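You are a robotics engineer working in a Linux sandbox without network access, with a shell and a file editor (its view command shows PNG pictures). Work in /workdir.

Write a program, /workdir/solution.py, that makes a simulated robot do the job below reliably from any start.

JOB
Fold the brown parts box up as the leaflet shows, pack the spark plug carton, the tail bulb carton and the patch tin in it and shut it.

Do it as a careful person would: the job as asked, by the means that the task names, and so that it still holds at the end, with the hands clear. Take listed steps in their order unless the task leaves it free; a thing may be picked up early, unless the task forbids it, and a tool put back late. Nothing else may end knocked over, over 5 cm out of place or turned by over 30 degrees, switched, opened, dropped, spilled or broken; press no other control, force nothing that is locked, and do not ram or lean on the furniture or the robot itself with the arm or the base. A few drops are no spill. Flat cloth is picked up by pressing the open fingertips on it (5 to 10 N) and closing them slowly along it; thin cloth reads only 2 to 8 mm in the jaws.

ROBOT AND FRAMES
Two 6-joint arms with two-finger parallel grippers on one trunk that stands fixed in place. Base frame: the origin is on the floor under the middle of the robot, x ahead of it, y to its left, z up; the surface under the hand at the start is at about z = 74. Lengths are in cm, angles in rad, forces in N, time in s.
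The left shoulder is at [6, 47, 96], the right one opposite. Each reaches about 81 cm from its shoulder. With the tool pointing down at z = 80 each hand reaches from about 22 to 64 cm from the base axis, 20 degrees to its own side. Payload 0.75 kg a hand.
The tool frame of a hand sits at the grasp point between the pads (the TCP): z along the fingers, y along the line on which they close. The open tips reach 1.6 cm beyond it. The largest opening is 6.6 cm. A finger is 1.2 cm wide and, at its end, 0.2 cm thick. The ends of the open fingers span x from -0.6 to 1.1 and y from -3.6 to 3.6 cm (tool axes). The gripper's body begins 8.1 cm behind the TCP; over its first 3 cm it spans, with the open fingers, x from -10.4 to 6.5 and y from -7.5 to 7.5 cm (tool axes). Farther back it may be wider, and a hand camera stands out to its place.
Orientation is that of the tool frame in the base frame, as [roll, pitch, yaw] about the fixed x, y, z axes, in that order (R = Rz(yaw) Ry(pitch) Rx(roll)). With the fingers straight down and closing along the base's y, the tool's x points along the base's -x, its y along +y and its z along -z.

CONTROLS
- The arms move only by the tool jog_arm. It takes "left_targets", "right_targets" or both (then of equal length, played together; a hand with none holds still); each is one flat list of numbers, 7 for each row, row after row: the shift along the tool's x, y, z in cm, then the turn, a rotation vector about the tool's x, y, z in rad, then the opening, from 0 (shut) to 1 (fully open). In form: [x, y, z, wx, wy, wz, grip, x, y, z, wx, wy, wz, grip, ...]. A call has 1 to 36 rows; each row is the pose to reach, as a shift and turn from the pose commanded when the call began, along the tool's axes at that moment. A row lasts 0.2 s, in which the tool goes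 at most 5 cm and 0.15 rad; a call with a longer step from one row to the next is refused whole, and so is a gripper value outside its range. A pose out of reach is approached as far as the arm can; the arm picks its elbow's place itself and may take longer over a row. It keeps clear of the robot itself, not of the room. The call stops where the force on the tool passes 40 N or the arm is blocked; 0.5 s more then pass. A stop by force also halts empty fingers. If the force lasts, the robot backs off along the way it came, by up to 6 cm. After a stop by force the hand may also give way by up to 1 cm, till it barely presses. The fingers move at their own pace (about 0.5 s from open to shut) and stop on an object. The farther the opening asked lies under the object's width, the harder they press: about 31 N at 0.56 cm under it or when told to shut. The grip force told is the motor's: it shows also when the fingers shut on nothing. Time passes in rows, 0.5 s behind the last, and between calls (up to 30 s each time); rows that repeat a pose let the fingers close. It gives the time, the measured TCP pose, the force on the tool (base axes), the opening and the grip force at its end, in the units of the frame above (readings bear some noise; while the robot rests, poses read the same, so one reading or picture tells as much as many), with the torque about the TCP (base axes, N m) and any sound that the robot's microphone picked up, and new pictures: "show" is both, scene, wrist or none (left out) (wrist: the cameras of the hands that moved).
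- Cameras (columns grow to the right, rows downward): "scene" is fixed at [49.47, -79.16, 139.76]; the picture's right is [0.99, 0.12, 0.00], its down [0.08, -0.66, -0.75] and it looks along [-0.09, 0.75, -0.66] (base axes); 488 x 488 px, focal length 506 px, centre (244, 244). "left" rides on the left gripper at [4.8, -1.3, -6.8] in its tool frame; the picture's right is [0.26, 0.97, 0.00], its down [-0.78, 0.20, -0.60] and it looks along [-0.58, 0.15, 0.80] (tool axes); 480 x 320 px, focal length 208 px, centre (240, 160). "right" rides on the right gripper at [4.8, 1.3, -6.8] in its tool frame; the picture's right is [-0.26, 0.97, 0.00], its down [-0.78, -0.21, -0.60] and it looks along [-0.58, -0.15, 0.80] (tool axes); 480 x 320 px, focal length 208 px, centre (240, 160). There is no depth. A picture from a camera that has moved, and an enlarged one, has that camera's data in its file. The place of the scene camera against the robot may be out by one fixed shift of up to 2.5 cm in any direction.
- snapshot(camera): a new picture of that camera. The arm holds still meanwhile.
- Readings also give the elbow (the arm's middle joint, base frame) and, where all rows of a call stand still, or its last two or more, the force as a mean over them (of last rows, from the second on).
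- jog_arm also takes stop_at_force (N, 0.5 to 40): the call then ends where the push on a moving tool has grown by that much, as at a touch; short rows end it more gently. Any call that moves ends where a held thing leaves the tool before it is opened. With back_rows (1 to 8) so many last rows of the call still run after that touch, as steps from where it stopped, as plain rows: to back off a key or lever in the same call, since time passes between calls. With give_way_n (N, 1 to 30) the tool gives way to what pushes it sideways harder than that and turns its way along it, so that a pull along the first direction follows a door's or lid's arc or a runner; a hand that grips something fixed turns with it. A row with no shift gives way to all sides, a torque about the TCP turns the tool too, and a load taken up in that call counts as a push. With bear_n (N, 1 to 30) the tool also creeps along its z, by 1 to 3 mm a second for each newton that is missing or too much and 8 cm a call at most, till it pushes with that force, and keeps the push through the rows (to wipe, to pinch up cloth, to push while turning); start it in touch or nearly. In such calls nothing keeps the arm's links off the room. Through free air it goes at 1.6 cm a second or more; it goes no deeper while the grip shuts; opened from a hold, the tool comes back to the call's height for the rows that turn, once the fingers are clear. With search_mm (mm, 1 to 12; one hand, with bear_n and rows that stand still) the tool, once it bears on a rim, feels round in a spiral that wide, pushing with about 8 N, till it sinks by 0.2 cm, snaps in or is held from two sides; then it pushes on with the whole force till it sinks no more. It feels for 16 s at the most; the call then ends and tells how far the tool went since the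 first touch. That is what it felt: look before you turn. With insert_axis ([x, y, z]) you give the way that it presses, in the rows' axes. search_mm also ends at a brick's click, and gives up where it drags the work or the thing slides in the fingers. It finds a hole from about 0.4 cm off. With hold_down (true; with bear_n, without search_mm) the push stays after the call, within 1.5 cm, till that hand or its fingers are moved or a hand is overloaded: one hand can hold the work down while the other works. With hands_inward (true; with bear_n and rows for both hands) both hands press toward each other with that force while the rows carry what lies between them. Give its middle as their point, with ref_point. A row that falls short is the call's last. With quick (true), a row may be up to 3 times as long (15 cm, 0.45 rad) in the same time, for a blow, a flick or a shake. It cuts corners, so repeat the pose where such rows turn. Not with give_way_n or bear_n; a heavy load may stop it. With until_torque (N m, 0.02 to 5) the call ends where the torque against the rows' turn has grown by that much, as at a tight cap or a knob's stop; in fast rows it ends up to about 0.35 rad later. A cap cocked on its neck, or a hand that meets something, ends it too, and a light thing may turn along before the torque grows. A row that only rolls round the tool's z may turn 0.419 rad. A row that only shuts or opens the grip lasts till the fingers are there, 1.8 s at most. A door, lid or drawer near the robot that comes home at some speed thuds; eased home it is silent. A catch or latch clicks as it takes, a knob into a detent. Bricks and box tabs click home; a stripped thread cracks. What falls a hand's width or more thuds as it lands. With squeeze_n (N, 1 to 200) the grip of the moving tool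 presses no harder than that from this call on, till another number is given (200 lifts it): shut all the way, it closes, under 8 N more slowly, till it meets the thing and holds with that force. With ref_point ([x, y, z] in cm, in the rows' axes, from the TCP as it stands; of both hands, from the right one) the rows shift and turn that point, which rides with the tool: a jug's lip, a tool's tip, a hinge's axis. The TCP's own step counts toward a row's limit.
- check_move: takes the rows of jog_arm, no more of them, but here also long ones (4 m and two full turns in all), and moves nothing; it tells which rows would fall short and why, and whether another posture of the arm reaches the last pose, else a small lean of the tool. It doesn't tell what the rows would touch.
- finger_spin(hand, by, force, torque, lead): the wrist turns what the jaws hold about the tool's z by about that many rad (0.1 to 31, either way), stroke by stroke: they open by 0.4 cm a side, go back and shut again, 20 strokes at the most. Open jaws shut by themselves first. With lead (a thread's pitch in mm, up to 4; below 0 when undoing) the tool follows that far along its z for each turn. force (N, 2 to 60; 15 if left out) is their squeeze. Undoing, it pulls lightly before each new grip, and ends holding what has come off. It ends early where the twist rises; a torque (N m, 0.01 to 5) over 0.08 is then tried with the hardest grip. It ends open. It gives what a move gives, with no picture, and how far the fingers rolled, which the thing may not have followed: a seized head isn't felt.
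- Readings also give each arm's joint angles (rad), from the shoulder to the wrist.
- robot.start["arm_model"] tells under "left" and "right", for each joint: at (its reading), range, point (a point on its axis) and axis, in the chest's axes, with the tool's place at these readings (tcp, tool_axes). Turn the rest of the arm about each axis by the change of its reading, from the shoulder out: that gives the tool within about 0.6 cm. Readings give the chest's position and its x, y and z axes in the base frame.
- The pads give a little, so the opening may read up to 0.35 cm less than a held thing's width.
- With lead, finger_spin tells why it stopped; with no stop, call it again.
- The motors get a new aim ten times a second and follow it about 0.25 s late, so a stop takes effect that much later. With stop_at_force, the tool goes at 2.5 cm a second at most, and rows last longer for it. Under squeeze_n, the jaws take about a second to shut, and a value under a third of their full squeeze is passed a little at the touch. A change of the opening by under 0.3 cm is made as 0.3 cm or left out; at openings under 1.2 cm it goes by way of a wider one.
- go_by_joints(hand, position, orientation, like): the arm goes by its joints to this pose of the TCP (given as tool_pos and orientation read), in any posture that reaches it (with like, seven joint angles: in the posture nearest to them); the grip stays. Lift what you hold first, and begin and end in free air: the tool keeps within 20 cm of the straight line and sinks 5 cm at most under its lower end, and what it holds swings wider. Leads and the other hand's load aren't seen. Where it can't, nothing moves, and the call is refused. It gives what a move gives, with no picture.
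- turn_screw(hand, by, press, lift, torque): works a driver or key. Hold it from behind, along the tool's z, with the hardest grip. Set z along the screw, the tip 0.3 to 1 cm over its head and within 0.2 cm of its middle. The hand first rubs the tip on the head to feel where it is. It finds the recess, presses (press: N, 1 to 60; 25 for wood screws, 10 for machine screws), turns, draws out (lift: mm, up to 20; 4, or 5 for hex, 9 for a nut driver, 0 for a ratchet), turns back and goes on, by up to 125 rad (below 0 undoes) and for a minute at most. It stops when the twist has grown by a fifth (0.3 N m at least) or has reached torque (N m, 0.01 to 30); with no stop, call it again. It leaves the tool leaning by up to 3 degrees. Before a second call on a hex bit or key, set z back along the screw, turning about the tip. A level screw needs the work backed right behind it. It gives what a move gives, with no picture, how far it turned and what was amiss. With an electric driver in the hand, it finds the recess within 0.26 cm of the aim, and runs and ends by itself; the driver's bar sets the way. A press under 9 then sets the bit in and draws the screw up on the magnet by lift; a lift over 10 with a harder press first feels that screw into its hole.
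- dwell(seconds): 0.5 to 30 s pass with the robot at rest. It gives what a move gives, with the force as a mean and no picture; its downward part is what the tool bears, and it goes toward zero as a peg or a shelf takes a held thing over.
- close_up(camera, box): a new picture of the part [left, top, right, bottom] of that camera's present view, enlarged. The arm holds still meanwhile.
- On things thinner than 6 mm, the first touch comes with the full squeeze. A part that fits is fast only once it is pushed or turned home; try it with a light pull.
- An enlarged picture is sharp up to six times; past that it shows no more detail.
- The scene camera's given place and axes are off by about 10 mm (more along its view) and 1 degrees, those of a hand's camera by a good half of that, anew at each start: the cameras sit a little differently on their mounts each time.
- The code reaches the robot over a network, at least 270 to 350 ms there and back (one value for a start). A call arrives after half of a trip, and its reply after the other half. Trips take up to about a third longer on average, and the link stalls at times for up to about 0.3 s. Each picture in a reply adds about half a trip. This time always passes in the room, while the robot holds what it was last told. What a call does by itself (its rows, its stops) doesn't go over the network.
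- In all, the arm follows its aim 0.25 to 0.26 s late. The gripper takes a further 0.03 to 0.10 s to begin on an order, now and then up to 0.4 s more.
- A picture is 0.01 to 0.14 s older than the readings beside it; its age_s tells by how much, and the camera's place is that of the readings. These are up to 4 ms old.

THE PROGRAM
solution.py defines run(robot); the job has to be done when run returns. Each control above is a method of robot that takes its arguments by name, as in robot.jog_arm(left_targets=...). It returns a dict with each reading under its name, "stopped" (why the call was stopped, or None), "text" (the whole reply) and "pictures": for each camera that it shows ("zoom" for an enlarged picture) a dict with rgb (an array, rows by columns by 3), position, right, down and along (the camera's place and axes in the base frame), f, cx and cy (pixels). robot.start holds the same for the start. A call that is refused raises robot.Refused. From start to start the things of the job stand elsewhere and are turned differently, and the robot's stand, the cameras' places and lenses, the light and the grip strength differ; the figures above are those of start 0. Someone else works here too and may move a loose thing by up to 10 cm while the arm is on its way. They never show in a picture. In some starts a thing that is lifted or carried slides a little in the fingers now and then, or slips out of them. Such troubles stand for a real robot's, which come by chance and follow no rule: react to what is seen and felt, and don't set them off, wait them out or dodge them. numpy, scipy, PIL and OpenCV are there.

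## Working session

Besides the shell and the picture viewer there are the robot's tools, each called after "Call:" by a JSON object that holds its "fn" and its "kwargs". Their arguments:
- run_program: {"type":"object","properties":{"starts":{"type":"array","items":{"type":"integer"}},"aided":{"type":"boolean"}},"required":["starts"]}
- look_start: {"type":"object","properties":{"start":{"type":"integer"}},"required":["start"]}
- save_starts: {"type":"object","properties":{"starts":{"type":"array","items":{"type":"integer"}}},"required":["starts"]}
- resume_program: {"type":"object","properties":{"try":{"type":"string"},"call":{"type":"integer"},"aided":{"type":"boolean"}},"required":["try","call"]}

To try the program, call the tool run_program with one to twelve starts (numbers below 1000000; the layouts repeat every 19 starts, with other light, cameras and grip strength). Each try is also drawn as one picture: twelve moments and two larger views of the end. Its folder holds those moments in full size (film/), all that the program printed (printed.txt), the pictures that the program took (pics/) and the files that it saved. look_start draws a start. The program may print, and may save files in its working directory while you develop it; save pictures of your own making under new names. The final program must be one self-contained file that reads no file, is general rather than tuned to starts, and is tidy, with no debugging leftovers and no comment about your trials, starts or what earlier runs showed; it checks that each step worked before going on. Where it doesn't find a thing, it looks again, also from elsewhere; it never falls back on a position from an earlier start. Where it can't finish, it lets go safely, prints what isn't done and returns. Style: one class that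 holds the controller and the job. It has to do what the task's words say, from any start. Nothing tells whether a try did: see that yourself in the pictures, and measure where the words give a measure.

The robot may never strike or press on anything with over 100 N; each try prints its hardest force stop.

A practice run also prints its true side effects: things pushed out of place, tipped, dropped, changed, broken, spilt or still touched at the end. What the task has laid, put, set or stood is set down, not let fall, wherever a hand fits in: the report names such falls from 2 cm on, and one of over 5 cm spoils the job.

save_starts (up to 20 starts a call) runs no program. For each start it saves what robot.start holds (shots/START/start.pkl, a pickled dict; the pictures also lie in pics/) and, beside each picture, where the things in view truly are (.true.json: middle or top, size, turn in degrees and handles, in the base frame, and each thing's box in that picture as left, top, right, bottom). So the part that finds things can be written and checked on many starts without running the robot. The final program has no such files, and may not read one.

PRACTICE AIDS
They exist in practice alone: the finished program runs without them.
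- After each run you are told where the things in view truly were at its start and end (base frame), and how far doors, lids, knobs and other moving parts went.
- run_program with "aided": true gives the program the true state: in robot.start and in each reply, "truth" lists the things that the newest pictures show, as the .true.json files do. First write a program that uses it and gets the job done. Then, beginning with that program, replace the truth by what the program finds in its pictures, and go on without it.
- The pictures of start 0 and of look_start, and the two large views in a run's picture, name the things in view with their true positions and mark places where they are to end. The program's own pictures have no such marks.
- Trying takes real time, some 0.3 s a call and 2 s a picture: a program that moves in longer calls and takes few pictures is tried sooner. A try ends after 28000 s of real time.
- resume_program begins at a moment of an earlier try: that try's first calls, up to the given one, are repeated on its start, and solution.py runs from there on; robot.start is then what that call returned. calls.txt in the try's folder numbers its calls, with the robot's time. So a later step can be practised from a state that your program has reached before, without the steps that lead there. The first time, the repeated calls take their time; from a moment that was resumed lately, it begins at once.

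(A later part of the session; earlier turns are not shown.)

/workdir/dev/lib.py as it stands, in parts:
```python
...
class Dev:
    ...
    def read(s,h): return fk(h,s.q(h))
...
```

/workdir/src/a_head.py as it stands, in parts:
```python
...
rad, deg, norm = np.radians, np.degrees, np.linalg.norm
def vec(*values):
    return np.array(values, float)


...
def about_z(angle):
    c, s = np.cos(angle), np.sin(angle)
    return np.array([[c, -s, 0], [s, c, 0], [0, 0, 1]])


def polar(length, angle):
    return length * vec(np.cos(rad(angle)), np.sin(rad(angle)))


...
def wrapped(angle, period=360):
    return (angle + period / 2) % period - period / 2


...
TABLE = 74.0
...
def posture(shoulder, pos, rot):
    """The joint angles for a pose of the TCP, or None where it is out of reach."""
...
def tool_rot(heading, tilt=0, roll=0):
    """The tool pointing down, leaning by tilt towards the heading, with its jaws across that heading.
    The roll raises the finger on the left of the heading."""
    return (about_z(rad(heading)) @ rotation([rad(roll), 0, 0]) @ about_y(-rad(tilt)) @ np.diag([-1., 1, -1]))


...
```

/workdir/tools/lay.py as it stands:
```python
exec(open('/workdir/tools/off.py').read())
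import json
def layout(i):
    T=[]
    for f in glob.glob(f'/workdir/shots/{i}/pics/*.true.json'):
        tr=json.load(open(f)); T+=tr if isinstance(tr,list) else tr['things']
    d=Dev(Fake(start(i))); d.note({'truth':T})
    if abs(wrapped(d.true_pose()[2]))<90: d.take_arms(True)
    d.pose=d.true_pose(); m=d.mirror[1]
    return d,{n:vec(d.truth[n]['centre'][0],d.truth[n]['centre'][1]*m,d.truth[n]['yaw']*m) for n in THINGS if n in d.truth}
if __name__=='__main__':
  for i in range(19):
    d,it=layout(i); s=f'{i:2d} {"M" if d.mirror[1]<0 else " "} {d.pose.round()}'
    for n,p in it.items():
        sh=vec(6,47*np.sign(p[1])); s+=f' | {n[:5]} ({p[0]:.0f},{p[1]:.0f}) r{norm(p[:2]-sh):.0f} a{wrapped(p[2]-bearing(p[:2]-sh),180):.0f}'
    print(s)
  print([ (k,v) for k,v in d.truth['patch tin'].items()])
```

```bash
cd /workdir; cat dev/prim.py; cat runs/073_start11/printed.txt | head -120
```

```text
U=A([0,0,1.]); N=None
class Pinch:
    """one hand pivoting about a fingertip, in the plane square to a crease"""
    def __init__(s,d,h,hinge,n,e,tilt):
        s.d,s.h,s.hinge,s.n,s.e=d,h,A(hinge,float),A(n,float),e; s.tilt=tilt if callable(tilt) else (lambda r:tilt); s.sg=d.jaw(n,e,10)[1]; s.side=-1
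    def way(s,u,z,roll,w,P=0,grip=None):
        d=s.d; t=s.tilt(roll); R,_=d.jaw(s.n,s.e,t,roll); d.loc[s.h]=A([.85 if t>0 else -.15,s.side*s.sg*w/2,1.65])
        return (d.B(*(s.hinge+s.n*u+U*z))-R@d.loc[s.h],R,min(1,w/6.6) if grip is None else grip,A([0,0,-P]))
    def go(s,*ws,tag=None,**k):
        s.d.go(**{s.h:[s.way(*w) for w in ws]},**k)
        if tag is not None: s.rep(tag)
    def share(s):
        r=s.d.r; h=s.h; t=A(r[h+'_ft_torque'])@(s.d.bR@np.cross(s.n,U))*100
        return .5+t/max(r[h+'_force'][2],5)/max(r[h+'_width'],3)
    def rep(s,tag):
        d,h=s.d,s.h; p,R=d.read(h); w=d.r[h+'_width']; f=lambda k:d.toB(p+R@[.85,k*s.sg*w/2,1.65])-s.hinge
        g=lambda v:'(%.2f %.2f %.2f)'%(v@s.n,v@unit(s.e),v[2])
        print(d.n,tag,'in',g(f(-1)),'out',g(f(1)),'w',w,'sh %.1f'%s.share(),'F',A(d.r[h+'_force']).round().astype(int),d.ang())
def toe(k,side):
    d=k.d; p,R=d.read(k.h); v=d.toB(p+R@[d.loc[k.h][0],side*k.sg*d.r[k.h+'_width']/2,1.65])-k.hinge
    return A([v@k.n,v[2]])
def peel(k,r,P=20,top=32,hold=0,S=12,first=True):
    d,h=k.d,k.h; w=min(6.6,r+1.7); m=r+.4-w/2
    k.side=0; ro=-deg(.3/w)
    if first: p,R,g,_=k.way(m,8,ro,w); d.travel(h,(d.toB(p+R@d.loc[h]),R,g))
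    k.go((m,1.2,ro,w) if first else (m,1.9,ro,w)); d.settle(h)
    k.go((m,.15,ro,w),(m,.15,ro,w,P),step=.5,rest=2)
    for i in range(3):
        if k.share()>.15: break
        ro-=.8; k.go((m,.15,ro,w,P),rest=2)
    for i in range(4):
        if k.share()<.6: break
        ro+=.5; k.go((m,.15,ro,w,P),rest=2)
    k.rep('seated'); k.hinge[2]+=toe(k,1)[1]+.08
    w-=.7; k.go((m+.1,.15,ro,w,P),rest=3,squeeze_n=15)
    k.side=-1; u=toe(k,-1)[0]; w=d.r[h+'_width']; g=(w-1.1)/6.6; rr=w+u
    fit=lambda ro:-u*np.cos(rad(ro))+np.sqrt(rr*rr-(u*np.sin(rad(ro)))**2)
    k.go(*[(u+.1,.3,a,fit(a),P*(1-.2*a/48),g) for a in np.linspace(0,top,6)],turn=.06,squeeze_n=S,tag='peel')
    ok=d.r[h+'_width']>fit(top)-.35
    if hold and ok: d.call('dwell',seconds=hold); k.rep('held')
    w=d.r[h+'_width']
    k.go((u,.3,top-8,w,3,g),(u,.4,top-12,w+.5,0),(u,.5,top-14,w+1,0),(u,.5,top-14,6.6,0),(u,.5,0,6.6,0),tag='open'); d.fix()
    return ok
def arc(r,a,roll,w,dd=1.4):
    c,s=np.cos(rad(a)),np.sin(rad(a)); b=rad(roll-6.5)
    return (r*c+.15*s+dd*np.sin(b),.15+r*s-.15*c-dd*np.cos(b),roll,w,0,0)
def capture(k,r):
    k.side=1
    k.go((r+.4,.1,-10,6.6,2),(r+.1,.1,-10,5.6,2),(r,.1,-10,4.8,2),rest=2,tag='again',squeeze_n=12)
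    k.go((r-.1,.1,-10,3.7,0,0),rest=3,tag='wedge')
    k.go(arc(r,30,-8,2.4),step=.4,tag='lift')
    k.go(arc(r,50,-4,1.3),step=.4,tag='lift',squeeze_n=20)
    k.go(arc(r,80,0,.3),step=.4,rest=2,tag='captured')
    if k.d.r[k.h+'_width']<.15: raise RuntimeError('missed')
def over(k,r,final,hold):
    d=k.d; k.side=0; at=lambda a:(-(r-1.5)*np.sin(rad(a)),.15+(r-1.5)*np.cos(rad(a)),a,0,0,0)
    k.go(*[at(a) for a in np.linspace(0,final,7)],turn=.07,rest=2,tag='over')
    if hold: d.call('dwell',seconds=hold); k.rep('held')
    k.go(*[at(a) for a in np.linspace(final,0,5)[1:]],turn=.1,tag='back')
def crease(d,h,hinge,n,e,r,tilt,final=60,hold=30,top=38,**kw):
    k=Pinch(d,h,hinge,n,e,tilt); peel(k,r,top=top,**kw) or peel(k,r,top=top,first=False,**kw) or peel(k,r,top=top,first=False,**kw); capture(k,r); over(k,r,final,hold)
    return k
def slide(d,h,x,y,yaw):
    """carry the held blank over the table to this pose"""
    d.fix(); p,R=d.aim[h]; bR=Rz(rad(yaw)); T=bR@d.bR.T
    d.go(**{h:[(A([x,y,74.])+T@(p-d.bc),T@R)]},step=1,turn=.05); d.settle(h); d.fix(); print('slid',d.bc,d.ang())
def letgo(d,h,w=2.5,up=5):
    d.go(**{h:[(N,N,w/6.6)]},rest=2); p,R=d.aim[h]; d.go(**{h:[(p-R[:,2]*up,)]}); d.rep(h,'off')
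PARK={'right':(26,-38,100),'left':(26,38,100)}
def grab_side(d,h,sx,Y,tilt):
    sy=-1 if h=='left' else 1
    R,sg=d.jaw((sx,0,0),(0,-sy,0),tilt)
    d.tip(h,[((sx*10.2,Y,10),R,4/6.6),((sx*10.2,Y,3.2),R)],loc=TIP); d.settle(h)
    d.go(**{h:[(N,N,0)]},rest=3,squeeze_n=20); print('grabbed',d.r[h+'_width'],d.ang())
def hold(d,h,X,Y,tilt,P=10,z=.3,R=None,loc=(.85,0,1.65)):
    p=d.B(X,Y,z); az=deg(np.arctan2(*(p-SH[h])[1::-1])); R=tool_R(az,tilt) if R is None else R
    d.travel(h,((X,Y,z+8),R,0),loc=loc); d.tip(h,[((X,Y,z+1),R)]); d.tip(h,[((X,Y,z),R),((X,Y,z),R,0,(0,0,-P))],step=.5,rest=2); d.rep(h,'hold')
def park(d,h):
    d.travel(h,(d.toB(A(PARK[h])-U*1.65),tool_R(0,0),1),loc=TIP)
def unhold(d,h,up=10):
    p,R=d.aim[h]; d.go(**{h:[(p,R,N,(0,0,0)),(p+U*up,)]})
def ear(d,h,sx,sy,top=155,hold=0,z=3.0,rr=3.6):
    u=lambda a:A([-sx*np.sin(rad(a)),sy*np.cos(rad(a)),0])
    def tool(a,sg): x=d.bR@u(a)*sg; return np.stack([x,np.cross(-U,x),-U],1)
    out=d.B(sx*9,sy*7)-SH[h]; sg=-np.sign(d.bR@u(80)@out)
    def way(a,w=0,dx=0,zz=z): return (A([sx*(9.75+dx),sy*7.3,zz])+rr*u(a),tool(a,sg),w/6.6)
    d.travel(h,way(0,3.5,.4,8),loc=TIP); d.tip(h,[way(0,3.5,.4)]); d.settle(h)
    d.tip(h,[way(0,0,.4)],rest=2,squeeze_n=12); d.rep(h,'grip w%.2f'%d.r[h+'_width'])
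    d.tip(h,[way(a,zz=z+.2*np.sin(rad(a))) for a in range(0,91,15)],turn=.14); d.rep(h,'90')
    d.tip(h,[way(a,zz=z+.2*np.sin(rad(a))) for a in np.linspace(105,top,4)],turn=.14,rest=2); d.rep(h,'top w%.2f'%d.r[h+'_width'])
    if hold: d.call('dwell',seconds=hold)
    d.tip(h,[way(a,zz=z+.2) for a in np.linspace(top-15,95,4)],turn=.14); d.rep(h,'back')
    d.tip(h,[way(95,3),way(95,3),way(95,3,0,9)]); d.rep(h,'up')
def straddle(k,top=158,r=3.0,ui=-4.9,P=18):
    d,h=k.d,k.h; k.side=-1
    def two(a,rr=r,P=P,z=0):
        v=A([rr*np.cos(rad(a))+.15*np.sin(rad(a))-ui,rr*np.sin(rad(a))-.15*np.cos(rad(a))-.15]); return (ui,.3+z,deg(np.arctan2(v[1],v[0])),np.hypot(*v),P)
    k.go((ui,5,15,6.6),(ui,1.2,15,6.6)); d.settle(h); k.go((ui,.3,15,6.6),(ui,.3,15,6.6,P),step=.5,tag='toe',squeeze_n=20)
    k.go(*[two(a) for a in(80,100,120)],turn=.07,tag='120')
    k.go(*[two(a) for a in np.linspace(130,top,4)],turn=.07,rest=3,tag='top')
    d.call('dwell',seconds=4); k.rep('held')
    k.go(two(140),two(120),two(100),two(80),(ui,.3,15,6.6,2),(ui,.3,15,6.6,0),(ui,6,15,6.6,0),turn=.1,tag='off')
def chain(bw,lid,flap,s=14.3,r=0,off=0):
    """(Y,z) of a point on the lid (s) or flap (r), off outside its middle plane"""
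    v=lambda a:A([np.cos(rad(a)),np.sin(rad(a))]); a=bw+lid+(flap if r else 0)
    return A([7.65,.15])+5.1*v(bw)+s*v(bw+lid)+r*v(a)+off*v(a-90)
  0 ==  find_blank t=0
  3 done find_blank  box(44.5,6.3,180)t0
saved find_blank at call 3
  3 ==  calibrate t=4
 36 done calibrate  box(44.5,6.3,180)t0
saved calibrate at call 36
 36 ==  clear_table t=85
 37   spot patch tin None (array([ 53.7, -40.8,  79.4]), array([-0.94, -0.4 ]), 0)
 37   spot tail bulb carton None (array([64.4, 18.7, 61.5]), array([-0.5 , -0.43]), 0)
 37   spot spark plug carton None (array([37.5, 43.1, 67.8]), array([-0.38, -0.16]), 1)
 43   spot tail bulb carton left (array([64.5, 18.8, 60.8]), array([-0.36, -0.33]), 0)
 51 carry tail bulb carton True [ 50.  47. 180.] true [50.3, 47.4, 75.3] 3.0 0
 51 done clear_table  box(44.5,6.3,180)t0
saved clear_table at call 51
 51 ==  fold_sides t=120
 54 look ('near side',) moved 0.2 pose [ 43.9   6.1 179.3] err [-0.62 -0.21 -0.68] share 0.99 
 55     [ 2.2   1.27 -2.6   6.6 ] in [-1.31  1.41] out [5.29 1.1 ] w 6.6 sh 0.7 F [0 1 1]  box(44.5,6.3,180)t0
 57     [ 2.2   0.15 -2.6   6.6 ] in [-1.08  0.29] out [ 5.51 -0.01] w 6.6 sh 0.0 F [-4  3 24]  box(44.5,6.3,180)t0
 58     [ 2.2   0.15 -3.4   6.6 ] in [-0.97  0.35] out [5.58 0.03] w 6.56 sh 1.0 F [-3  3 23]  box(44.5,6.4,180)t0
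 59     [ 2.2   0.15 -2.9   6.6 ] in [-1.01  0.35] out [5.55 0.03] w 6.56 sh 0.3 F [ 0 -1 22]  box(44.5,6.4,180)t0
 60     [ 2.3   0.15 -2.9   5.9 ] in [-0.85  0.25] out [ 5.16 -0.04] w 6.02 sh -0.2 F [-4  2 15]  box(44.3,6.4,180)t0
 61     [-0.75  0.3  32.    5.87] in [-0.75  0.37] out [4.   3.23] w 5.54 sh 0.3 F [ 5 -6 24] ns=39 box(44.3,6.4,180)t0
 62     [-0.85  0.5   0.    6.6 ] in [-0.77  0.57] out [5.76 0.57] w 6.53 sh 0.8 F [-2  2 -2] ns=16 box(44.8,6.2,179)t0
 65 look ('near side',) moved 0.4 pose [ 44.2   6.  179. ] err [-0.57 -0.21  0.05] share 1.00 ns=15/16
 66     [  6.    3.  -10.    6.6] in [-0.45  3.98] out [5.98 2.84] w 6.53 sh 0.7 F [0 0 1] ns=16 box(44.8,6.2,179)t0
 69     [  5.1   0.1 -10.    4.8] in [0.31 1.03] out [5.31 0.17] w 5.07 sh 0.7 F [-1  2  0] ns=16 box(44.8,6.2,179)t0
 70     [  5.    0.1 -10.    3.7] in [1.58 0.97] out [4.79 0.41] w 3.26 sh 0.7 F [-2  2 -1] ns=16 box(44.8,6.2,179)t0
 71     [ 4.14  1.21 -8.    2.4 ] in [2.33 1.73] out [3.87 1.52] w 1.56 sh -0.5 F [ 0  0 -2] ns=27 box(45.3,6.0,179)t0
 72     [0.87 3.76 0.   0.3 ] in [0.35 4.01] out [1.44 4.01] w 1.09 sh -1.1 F [ 1 -2  0] ns=41 fs=2 box(47.1,6.1,180)t4
 77 look ('near side',) moved 2.6 pose [ 46.9   6.  179. ] err [-0.53 -0.14 -0.99] share 0.99 ns=16/17
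 80 look ('near side',) moved 0.0 pose [ 46.8   6.  179.1] err [-0.57 -0.15 -0.93] share 0.99 ns=16/17
 81     [  6.    3.  -10.    6.6] in [-0.51  4.4 ] out [5.95 3.28] w 6.56 sh 0.7 F [0 1 1] ns=17 box(47.4,6.1,180)t0
 83     [  5.1   0.1 -10.    4.8] in [0.46 0.86] out [5.18 0.04] w 4.79 sh 0.6 F [ 0  0 -2] ns=17 box(47.4,6.1,180)t0
 84     [  5.    0.1 -10.    3.7] in [1.74 0.77] out [4.72 0.24] w 3.03 sh 0.3 F [-2  2 -2] ns=17 box(47.4,6.1,180)t0
 85     [ 4.14  1.21 -8.    2.4 ] in [2.13 1.75] out [3.74 1.51] w 1.63 sh -0.7 F [1 1 0] ns=32 box(47.9,6.1,180)t0
 86     [0.87 3.76 0.   0.3 ] in [0.49 3.89] out [1.07 3.88] w 0.58 sh -1.2 F [ 1 -2  1] ns=68 box(48.3,6.4,181)t1
Traceback (most recent call last):
  File "solution.py", line 947, in work
    self.move(plane.arm, *(self.in_plane(plane, toe, *row) for row in rows), **options)
    ~~~~~~~~~^^^^^^^^^^^^^^^^^^^^^^^^^^^^^^^^^^^^^^^^^^^^^^^^^^^^^^^^^^^^^^^^^^^^^^^^^^
  File "solution.py", line 526, in move
    self.send([(arm, self.rows(arm, ways, step, turn))], **options)
                     ~~~~~~~~~^^^^^^^^^^^^^^^^^^^^^^^
  File "solution.py", line 488, in rows
    raise Miss("a place is out of reach")
<run_path>.Miss: a place is out of reach
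 86 FAILED fold_sides a place is out of reach ns=68 box(48.3,6.4,181)t1
```

```bash
cd /workdir; cat dev/e15.py dev/e17.py dev/e18.py | head -120; cat tools/mock.py
```

```text
def run(robot):
    d=Dev(robot); d.load('/workdir/runs/051_start11/ears.pkl'); d.fix(); d.hide=('Rbe','Lbe')
    k=Pinch(d,'left',(-.2,-13.3,0),(0,-1,0),(-1,0,0),8); r=5.05
    peel(k,r,top=40,hold=5,S=4)
    k.hinge=A([-.2,-7.65,0]); k.side=1
    k.go((11.5,3,-5,6.6),(12.5,2,-45,3.5),tag='out'); d.fix()
    R,_=d.jaw((0,1,0),(-1,0,0),5,-30)
    hold(d,'right',0,1,0,P=12,R=R,loc=TIP); d.fix(); d.settle('left'); d.save('peeled')
    ro=-48; pol=lambda a,r,w:(r*np.cos(rad(a)),.15+r*np.sin(rad(a)),ro,w)
    k.go((11.5,.25,ro,3.5),(9.6,.3,ro,3.5),step=.7,tag='under'); d.zoom()
    k.go(*[pol(a,9.3,3.5) for a in(10,20,30)],step=1,tag='30')
    k.go(*[pol(a,9.1,3.5) for a in(40,50,60,70,80,90,97)],step=1,tag='up'); d.zoom()
    k.go(*[pol(a,9.1,3.5) for a in(80,65,50,40)],(13,5,ro,3.5),tag='off'); d.fix(); d.save('free')
    k.side=-1; w=5.5
    k.go((8.5,6.5,ro,w),tag='out'); d.settle('left')
    k.go(*[pol(a,9,w) for a in(50,60,70,80,90,100)],step=1,tag='100')
    def two(T,L): v=A(L)-T; return (*T,deg(np.arctan2(v[1],v[0])),np.hypot(*v))
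    k.go(two((-2.85,8.1),(.6,4.1)),step=.7,tag='45')
    k.go(two((-3.7,6.75),(.5,3.6)),step=.7,turn=.07,tag='70')
    k.go(two((-3.9,5.45),(.5,3.3)),step=.7,turn=.07,tag='90'); d.zoom()
    k.go(two((-3.5,3.8),(.5,2.8)),step=.7,turn=.07,tag='120')
    k.go(two((-2.6,2.75),(.5,2.5)),step=.7,turn=.07,tag='145'); d.zoom()
    k.side=0
    k.go((-.33,2.1,0,1,0,0),rest=4,squeeze_n=200,tag='pinch'); d.zoom()
    letgo(d,'left',3,6); d.zoom(); d.save('front')
def run(robot):
    d=Dev(robot); d.load('/workdir/runs/054_start11/half.pkl'); d.fix(); d.hide=('Rbe','Lbe')
    k=Pinch(d,'left',(-.2,-7.65,0),(0,-1,0),(-1,0,0),8); k.side=-1
    def two(T,L): v=A(L)-T; return (*T,deg(np.arctan2(v[1],v[0])),np.hypot(*v))
    k.go(two((-4.1,2.7),(.4,2.3)),step=.7,turn=.07,tag='a')
    k.go(two((-3.5,1.6),(.4,1.5)),step=.7,turn=.07,tag='b')
    k.go(two((-2.5,.9),(.4,.9)),step=.7,turn=.07,tag='c'); d.zoom()
    k.side=0
    k.go((-.7,.8,0,2,0,.3),rest=3,squeeze_n=200,tag='pinch')
    k.go((-.33,.8,0,1,0,0),rest=4,squeeze_n=200,tag='pinch'); print(d.r['left_finger_force']); d.zoom(); d.save('pinched')
    k.go((-.33,.8,8,1,0,0),rest=2,tag='roll')
    k.go((-.33,.8,-8,1,0,0),rest=2,tag='roll')
    k.go((-.33,.8,0,1,0,0),rest=2,tag='roll'); d.zoom()
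    d.go(left=[(N,N,.8)],rest=3); k.rep('open'); d.zoom()
def run(robot):
    d=Dev(robot); d.load('/workdir/runs/055_start11/pinched.pkl'); d.fix(); d.hide=('Rbe','Lbe','Rs','Ls'); d.digits=1
    k=Pinch(d,'left',(-.2,-7.65,0),(0,-1,0),(-1,0,0),8); k.side=0
    for ro in(-5,5,-5,5,0):
        k.go((-.33,.9,ro,1,0,0),rest=2,tag='roll')
    k.go((-.33,.9,0,1,0,0),rest=5,squeeze_n=10,tag='soft')
    d.call('dwell',seconds=3); k.rep('wait')
    k.go((-.33,.9,0,1,10,0),rest=3,tag='down')
    k.go((-.33,.9,0,1,0,0),rest=5,squeeze_n=5,tag='soft')
    k.go((-.33,.9,0,1,10,0),rest=3,tag='down'); print([x for x in d.r])
    d.go(left=[(N,N,.5)],rest=3); k.rep('open'); d.zoom()
_n=__name__; __name__='x'
exec(open('/workdir/tools/lay.py').read())
class MockRobot:
    class Refused(Exception): pass
    def __init__(s,st):
        s.start=st; s.r={k:v for k,v in st.items() if k!='pictures'}; s.warn=[]; s.where=''; s.cmd={}; s.t=0
        for h in('left','right'):
            now=links(s.sh(h),s.q(h)); s.cmd[h]=(now.pos,now.rot)
    def sh(s,h): return vec(6,47 if h=='left' else -47,96)
    def sg(s,h): return vec(-1,1,1,-1,1,-1) if h=='left' else np.ones(6)
    def q(s,h): return vec(*s.r[h+'_joint angles'])[[0,1,3,4,5,6]]*s.sg(h)
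    def jog_arm(s,**k):
        s.r=dict(s.r)
        for h in s.cmd:
            if h+'_targets' not in k: continue
            rows=np.array(k[h+'_targets']).reshape(-1,7); p,R=s.cmd[h]; q0=s.q(h); assert len(rows)<=36
            for r in rows:
                P,Q=p+R@r[:3],R@rotation(r[3:6]); q=posture(s.sh(h),P,Q)
                if q is None: s.warn.append((s.where,h,'unreach',P.round())); continue
                if abs(q-q0).max()>.4 or q[4]<.22 or q[2]<.7 or q[1]>1.15: s.warn.append((s.where,h,P.round(),q.round(2),round(abs(q-q0).max(),2)))
                q0=q
            s.cmd[h]=(P,Q); q=(q0+JOINT_SAG*own_weight(links(s.sh(h),q0)))*s.sg(h); s.r[h+'_joint angles']=[q[0],q[1],0,*q[2:]]; s.r[h+'_width']=r[6]*6.6; s.r[h+'_force']=[0,0,20]; s.r[h+'_ft_torque']=[0,0,0]
        s.t+=len(rows)*.2+.9; s.r.update(text='',stopped=None,clock=s.t); return s.r
    def dwell(s,seconds): s.t+=seconds; return s.r
class Mock(Dev):
    verbose=False; inhand=.25
    def say(s,*a): pass
    def save(s,n): pass
    def zoom(s,*a,**k): pass
    def look(s,*a): s.looks+=1; return 0
    looks=0
    def hand_view(s,a): return None
    def scene_view(s,*a): return None
    def spot(s,name,*a,**k): return s.mockplaces[name]
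    def settle(s,a): pass
    def opening(s,a): return max(s.inhand,s.reply[a.name+'_width'])
    def peel(s,plane,*a,**k): super().peel(plane,*a,**k); s.folds[plane.name]=20
    def carry(s,name,*a,**k):
        s.inhand=THINGS[name].size[1]; r=BoxJob.carry(s,name,*a,**k); s.inhand=.25; s.mockplaces[name]=s.places[name]; s.carried_log.append((name[:5],r,None if s.places[name] is None else s.places[name].round())); return r
    def toe_at(s,plane,toe):
        v=super().toe_at(plane,toe); return vec(v[0],max(v[1],-.08))
def mock(i,names,cls=Mock):
    d0,it=layout(i); rb=MockRobot(start(i)); d=cls(rb); d.carried_log=[]
    d.move_both([d.swing(a,d.rest_way(a),9) for a in d.arms],step=4,turn=.14)
    if d0.mirror[1]<0: d.take_arms(True)
    d.pose=d0.pose; d.mockplaces=dict(it); d.places=dict(it)
    for n in names.split():
        rb.where=n
        if not d.steps(n): break
    seen=set(); w=[x for x in rb.warn if x[:2] not in seen and not seen.add(x[:2])]
    print(i,'t=%.0f'%rb.t,'calls',d.n,'looks',d.looks,len(rb.warn),w,d.carried_log if '-c' in sys.argv else '')
if _n=='__main__':
    for i in eval(sys.argv[1]): mock(i,sys.argv[2])
```

```bash
cd /workdir; cat dev/e19.py dev/e20.py dev/e21.py dev/e22.py dev/e23.py dev/e24.py
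```

```text
def run(robot):
    d=Dev(robot); d.load('/workdir/runs/055_start11/pinched.pkl'); d.note(robot.start); d.hide=('Rbe','Lbe','Rs','Ls','Rfe','Lfe','fw','top','in')
    d.resync(0); d.n=162; d.grip['left']=0; d.fix()
    slide(d,'left',42,0,180); letgo(d,'left',3,7); park(d,'left'); d.fix()
    for sx,tilt in((1,2),(-1,lambda r:np.interp(r,[-10,0,45],[10,5,-5]))):
        k=crease(d,'right',(9.2*sx,21.5,0),(sx,0,0),(0,-1,0),4.27,tilt,final=48,hold=4,S=12,P=20,top=32); letgo(d,'right',3,4); d.fix()
        straddle(k); d.fix(); d.zoom(d.B(0,15,3))
    d.save('wings')
    k=crease(d,'right',(0,27.05,0),(0,1,0),(-1,0,0),4.4,3,final=15,hold=0,S=12,P=20,top=32); d.fix(); d.zoom(d.B(0,15,3)); d.save('flap')
def run(robot):
    d=Dev(robot); d.load('/workdir/runs/060_start11/flap.pkl'); d.fix(); d.hide=('Rbe','Lbe','Rs','Ls','Rfe','Lfe','fw','top','in')
    hold(d,'left',0,-1,0,P=12,R=d.jaw((0,-1,0),(-1,0,0),8,-20)[0],loc=TIP); d.fix()
    k=Pinch(d,'right',(0,0,0),(0,1,0),(-1,0,0),3); k.side=0
    at=lambda b,f:(*chain(b,0,f,r=2.9),b+f-90,0,0,0)
    k.go(at(2,75),at(5,60),at(10,50),at(20,42),at(30,40),step=1.5,tag='up')
    k.go(at(45,40),at(60,40),step=1.5,tag='up')
    k.go(at(45,48),at(30,55),step=1.5,tag='back'); letgo(d,'right',3,5); d.zoom(d.B(0,8,8),22)
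    ro=-45; on=lambda b,l,s,ro=ro:(*chain(b,l,0,s=s,off=.35),ro,0,0,0)
    k.go((31,16,-20,0,0,0),(29,6,ro,0,0,0),on(15,0,12.5),tag='behind')
    k.go(*[on(b,0,12.5) for b in(30,40,50,60,70,80,90)],step=1.5,tag='90'); d.zoom(d.B(0,8,8),22)
    k.go(*[on(b,0,12.5) for b in(80,70,60,50,40)],step=1.5,tag='40')
    unhold(d,'left',10); d.fix(); d.save('open')
    R=d.jaw((1,0,0),(0,1,0),45)[0]
    d.travel('left',((0,-9,13),R,.9),loc=TIP); d.tip('left',[((0,-7.4,6.5),R)]); d.settle('left'); d.tip('left',[((0,-7.4,5.8),R),((0,-7.4,5.8),R,N,(0,0,-12))],step=.5,rest=2); d.rep('left','hold')
    k.go(*[on(b,0,12.5) for b in(50,60,70,80,90)],step=1.5,tag='90')
    k.go(*[on(90,l,12.5-l/10) for l in(10,20,30,40,50,56)],step=1.5,tag='lid'); d.zoom(d.B(0,2,6),20); d.save('half')
def run(robot):
    d=Dev(robot); d.load('/workdir/runs/062_start11/half.pkl'); d.fix(); d.hide=('Rbe','Lbe','Rs','Ls','Rfe','Lfe','fw','top','in','Rw','Lw')
    k=Pinch(d,'right',(0,0,0),(0,1,0),(-1,0,0),3); k.side=0
    R=d.aim['left'][1]; L=lambda ws,tag='',**kw:(d.tip('left',[((0,y,z),R,N,(0,f,-p)) for y,z,f,p in ws],**kw),d.rep('left',tag))
    L([(-7.4,5.8,0,0),(-10,8,0,0),(-12.5,13,0,0),(-11,16,0,0),(-6.3,16,0,0)],'above'); d.settle('left')
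    L([(-6.3,13.5,0,0),(-6.4,12,0,1.5)],'on flap',step=.7,rest=2)
    k.go((5,12,-45,0),(12,8,-27,0),(12,1,-27,0),tag='away'); d.settle('right')
    k.go((8.3,.8,-27,0),step=1,tag='behind'); d.settle('right'); k.go((8.3,.2,-27,0),(8.3,.2,-27,0,15),step=.5,rest=2,tag='stop'); d.zoom(d.B(0,0,6),18); d.save('backed')
    for z,f in((10.2,3),(8.7,4.5),(7.7,5),(6.9,5),(6.3,5)):
        L([(-6.3,z,f,1)],'push',step=.5,rest=2)
    d.zoom(d.B(0,0,6),18)
    L([(-6.6,6.4,0,0),(-9,8,0,0),(-9,12,0,0),(-4.5,12,0,0)],'off',step=1); d.zoom(d.B(0,0,6),18)
    L([(-4.5,7,0,0),(-5,5.5,0,3),(-5,5.5,0,10)],'down',step=.7,rest=2); d.zoom(d.B(0,0,6),18)
    k.go((8.3,.2,-27,0,0),(11,3,-27,0),(14,12,-27,0),tag='away')
    L([(-5,5.5,0,0),(-5,12,0,0)],'free',step=1); d.call('dwell',seconds=10); park(d,'right'); d.zoom(d.B(0,0,6),18); d.hide=(); print(d.ang())
def run(robot):
    d=Dev(robot); d.load('/workdir/runs/063_start11/backed.pkl'); d.hide=('Rbe','Lbe','Rs','Ls','Rfe','Lfe','fw','top','in','Rw','Lw'); d.digits=1
    k=Pinch(d,'right',(0,0,0),(0,1,0),(-1,0,0),3); k.side=0
    R=d.aim['left'][1]
    def L(ws,tag='',**kw):
        d.tip('left',[((0,y,z),R,N,(0,f,-p)) for y,z,f,p in ws],**kw)
        b,l,f=[d.truth[n]['now'] for n in('back wall','lid','lid flap')]; v=d.at('left')-d.toB(d.truth['box']['centre'])*[1,1,0]; v=v[1:]-chain(b,l,0); a=rad(b+l+f)
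        d.rep('left','r %.2f off %.2f'%(v@[np.cos(a),np.sin(a)],v@[np.sin(a),-np.cos(a)]))
    k.go((8.3,.2,-27,0,0),(8.6,.8,-25,0,0),(9.5,.8,-12,0,0),tag='shift',step=1); d.settle('right'); k.go((9.5,.2,-12,0),(9.5,.2,-12,0,15),step=.5,rest=2,tag='stop')
    W=A([(-6.4,11.5,2),(-6.4,10.3,2.5),(-6.3,9.3,3),(-6.1,8.5,4),(-5.9,8,5),(-5.7,7.5,6)])
    for t in np.arange(0,5.01,.25):
        y,z,f=[np.interp(t,range(6),W[:,i]) for i in range(3)]
        L([(y,z,f,1)],'push',step=.3,rest=1,show='wrist' if t%1==0 else 'none')
        if d.seen.get('lid',{}).get('now',90)<50: return
def run(robot):
    d=Dev(robot); d.load('/workdir/runs/062_start11/half.pkl'); d.fix(); d.hide=('Rbe','Lbe','Rs','Ls','Rfe','Lfe','fw','top','in','Rw','Lw'); d.digits=1
    k=Pinch(d,'right',(0,0,0),(0,1,0),(-1,0,0),3); k.side=0
    d.tip('left',[((0,-7.4,5.8),N,N,(0,0,0)),((0,-11,9),),((0,-14,14),)])
    v=Pinch(d,'left',(0,0,0),(0,-1,0),(-1,0,0),8); v.side=1
    def L(ws,tag='',w=4.2,ro=-40,**kw):
        d.go(left=[(*v.way(-y,z,ro,w)[:3],d.bR@[0,f,-p]) for y,z,f,p in ws],**kw)
        b,l,f=[d.truth[n]['now'] for n in('back wall','lid','lid flap')]; x=d.at('left')-d.toB(d.truth['box']['centre'])*[1,1,0]; x=x[1:]-chain(b,l,0); a=rad(b+l+f)
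        d.rep('left',tag+' r %.2f off %.2f'%(x@[np.cos(a),np.sin(a)],x@[np.sin(a),-np.cos(a)]))
    L([(-13,17,0,0),(-6.4,16,0,0)],'above'); d.settle('left')
    L([(-6.4,13.5,0,0),(-6.6,12,0,.5)],'on flap',step=.7,rest=2)
    k.go((5,12,-45,0),(12,8,-12,0),(12,1,-12,0),tag='away'); d.settle('right')
    k.go((9.2,.8,-12,0),step=1,tag='behind'); d.settle('right'); k.go((9.2,.2,-12,0),(9.2,.2,-12,0,15),step=.5,rest=2,tag='stop'); d.zoom(d.B(0,0,6),18); d.save('backed')
    for y,z,f in((-6.6,10.5,1),(-6.5,9.3,1.5),(-6.3,8.5,2),(-6,8,2.5),(-5.7,7.6,3),(-5.4,7.2,4),(-5.4,6.8,4),(-5.5,6.4,4),(-5.7,6,4)):
        L([(y,z,f,.5)],'push',step=.5,rest=1)
        if d.seen.get('lid',{}).get('now',90)<50: return
    d.zoom(d.B(0,0,6),18); d.save('in')
def run(robot):
    d=Dev(robot); d.load('/workdir/runs/069_start11/pressed.pkl'); d.hide=('Rbe','Lbe','Rs','Ls','Rfe','Lfe','Rw','Lw'); d.digits=1
    v=Pinch(d,'left',(0,0,0),(0,-1,0),(-1,0,0),8); v.side=1
    d.go(left=[v.way(8.5,2.8,-40,4.2,0),v.way(9,6,-40,4.2,0),v.way(11,12,-40,4.2,0)],step=1); d.fix()
    v.side=0
    v.go((5,11,-10,0),(5,8.5,-10,0),tag='over'); d.settle('left')
    for z,P in((7,1),(6.5,2),(6,3),(5.5,3),(5.4,6),(5.4,10)):
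        v.go((5,z,-10,0,P),step=.4,rest=2,tag='press')
    d.call('dwell',seconds=4); d.zoom(d.B(0,0,3),15)
    v.go((5,5.4,-10,0,0),(5,12,-10,0,0),tag='free'); d.call('dwell',seconds=10); d.zoom(d.B(0,0,3),15); d.hide=(); print(d.ang()); d.call('dwell',seconds=30);  d.zoom(d.B(0,0,3),15); print(d.ang()); print(d.truth)
```

```bash
cd /workdir; cat > tools/r3.py <<'E'
import glob
exec(''.join(open(f).read() for f in sorted(glob.glob('/workdir/src/[ab]_*.py'))))
def ok(q): return q is not None and q[2]>.85 and q[1]<1.1 and .3<q[4]<2 and abs(q[3])<1.4 and abs(q[5])<2.2
def feas(side,box,hinge,outward,heading,top=40):
    sh=vec(6,47*side,96); Rb=about_z(rad(box[2])); sense=np.sign(wrapped(outward-heading)); good=[]
    for tilt in range(-20,46,5):
        g=True
        for u,up,roll,span in((-1,.3,-3,6.6),(-1,.3,top,5.5),(-2.3,.3,top/2,5),(-4.3,.3,0,6.6),(-4.3,.3,30,2),(-1,8,0,6.6),(-4.3,6,0,6.6)):
            R=tool_rot(box[2]+heading,tilt,roll*sense); toe=vec(.85,-sense*span/2,1.65)
            p=vec(*box[:2],TABLE)+Rb@(vec(*hinge,0)+vec(*polar(u,outward),up))-R@toe
            if not ok(posture(sh,p,R)): g=False;break
        if g: good.append(tilt)
    return (good[0],good[-1]) if good else None
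if __name__=='__main__':
  for bx in(37,40,43):
    for by in(0,4,8):
        b=(bx,by,180); print(b,'near',feas(1,b,(9.65,-3),0,90),'far',feas(1,b,(-9.65,-3),180,90),'| lid arm near',feas(-1,b,(9.65,3),0,-90),'far',feas(-1,b,(-9.65,3),180,-90),
          '| wings',feas(-1,b,(9.2,21.5),0,-90),feas(-1,b,(-9.2,21.5),180,-90),'flap',feas(-1,b,(0,27.05),90,180),'inner',feas(1,b,(0,-13.3),-90,180))
E
python3 tools/r3.py
```

```text
(37, 0, 180) near (0, 20) far None | lid arm near (0, 20) far None | wings (-20, 10) (-20, -5) flap (-20, 10) inner (5, 30)
(37, 4, 180) near (-10, 20) far (15, 15) | lid arm near (15, 25) far None | wings (-20, 10) (-15, 0) flap (-20, 15) inner (-10, 30)
(37, 8, 180) near (-20, 15) far (5, 10) | lid arm near (25, 30) far None | wings (-20, 15) (-5, 5) flap (-15, 30) inner (-20, 15)
(40, 0, 180) near (10, 25) far None | lid arm near (10, 25) far None | wings (-20, 10) (-15, -5) flap (-20, 15) inner (10, 35)
(40, 4, 180) near (0, 20) far None | lid arm near (20, 30) far None | wings (-20, 15) (-5, 0) flap (-20, 15) inner (-5, 30)
(40, 8, 180) near (-15, 20) far None | lid arm near (30, 30) far None | wings (-20, 20) (5, 10) flap (-10, 30) inner (-15, 20)
(43, 0, 180) near (15, 35) far None | lid arm near (15, 35) far None | wings (-20, 25) (-5, 0) flap (-20, 15) inner (20, 35)
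(43, 4, 180) near (5, 30) far None | lid arm near (30, 35) far None | wings (-20, 25) (5, 5) flap (-10, 20) inner (5, 30)
(43, 8, 180) near (-5, 30) far None | lid arm near (40, 40) far None | wings (-10, 30) None flap (0, 30) inner (-5, 20)
```

```bash
cd /workdir; cat > tools/r4.py <<'E'
__name__='x'
exec(open('/workdir/tools/r3.py').read())
for yaw in (170,180,190):
  print('yaw',yaw)
  for bx in(37,39,41):
    print(bx,[ (by,feas(1,(bx,by,yaw),(-9.65,-3),180,90,38)) for by in(4,7,10,13,16)])
print('near',[(by,feas(1,(44.5,by,180),(9.65,-3),0,90,38)) for by in(0,4,7,10,13,16)])
for bx in (37,39,41,43):
  print('wings',bx,[(by,feas(-1,(bx,by,180),(9.2,21.5),0,-90,38),feas(-1,(bx,by,180),(-9.2,21.5),180,-90,38)) for by in(-6,-3,0,3)])
E
python3 tools/r4.py
```

```text
yaw 170
37 [(4, None), (7, None), (10, (5, 5)), (13, (-5, 0)), (16, (-15, 0))]
39 [(4, None), (7, None), (10, None), (13, None), (16, (-10, 0))]
41 [(4, None), (7, None), (10, None), (13, None), (16, None)]
yaw 180
37 [(4, (15, 15)), (7, (5, 10)), (10, (-5, 10)), (13, (-10, 5)), (16, (-20, 0))]
39 [(4, None), (7, (10, 10)), (10, (5, 10)), (13, (-5, 5)), (16, (-10, 5))]
41 [(4, None), (7, None), (10, (10, 10)), (13, (5, 5)), (16, (-5, 5))]
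yaw 190
37 [(4, (5, 15)), (7, (0, 15)), (10, (-10, 10)), (13, (-15, 5)), (16, (-20, 5))]
39 [(4, (10, 15)), (7, (5, 15)), (10, (-5, 10)), (13, (-10, 10)), (16, (-15, 5))]
41 [(4, (15, 15)), (7, (10, 15)), (10, (5, 15)), (13, (-5, 10)), (16, (-10, 5))]
near [(0, (20, 35)), (4, (10, 35)), (7, (5, 30)), (10, (-5, 30)), (13, (-15, 30)), (16, (-20, 25))]
wings 37 [(-6, (-20, 5), (-20, -10)), (-3, (-20, 5), (-20, -5)), (0, (-20, 10), (-20, 0)), (3, (-20, 10), (-20, 0))]
wings 39 [(-6, (-20, 5), (-20, -10)), (-3, (-20, 10), (-20, -5)), (0, (-20, 10), (-20, 0)), (3, (-20, 10), (-10, 5))]
wings 41 [(-6, (-20, 20), (-20, -5)), (-3, (-20, 10), (-20, -5)), (0, (-20, 25), (-15, 0)), (3, (-20, 25), (-5, 5))]
wings 43 [(-6, (-20, 20), (-20, -5)), (-3, (-20, 20), (-10, 0)), (0, (-20, 25), (-5, 0)), (3, (-20, 25), (5, 5))]
```

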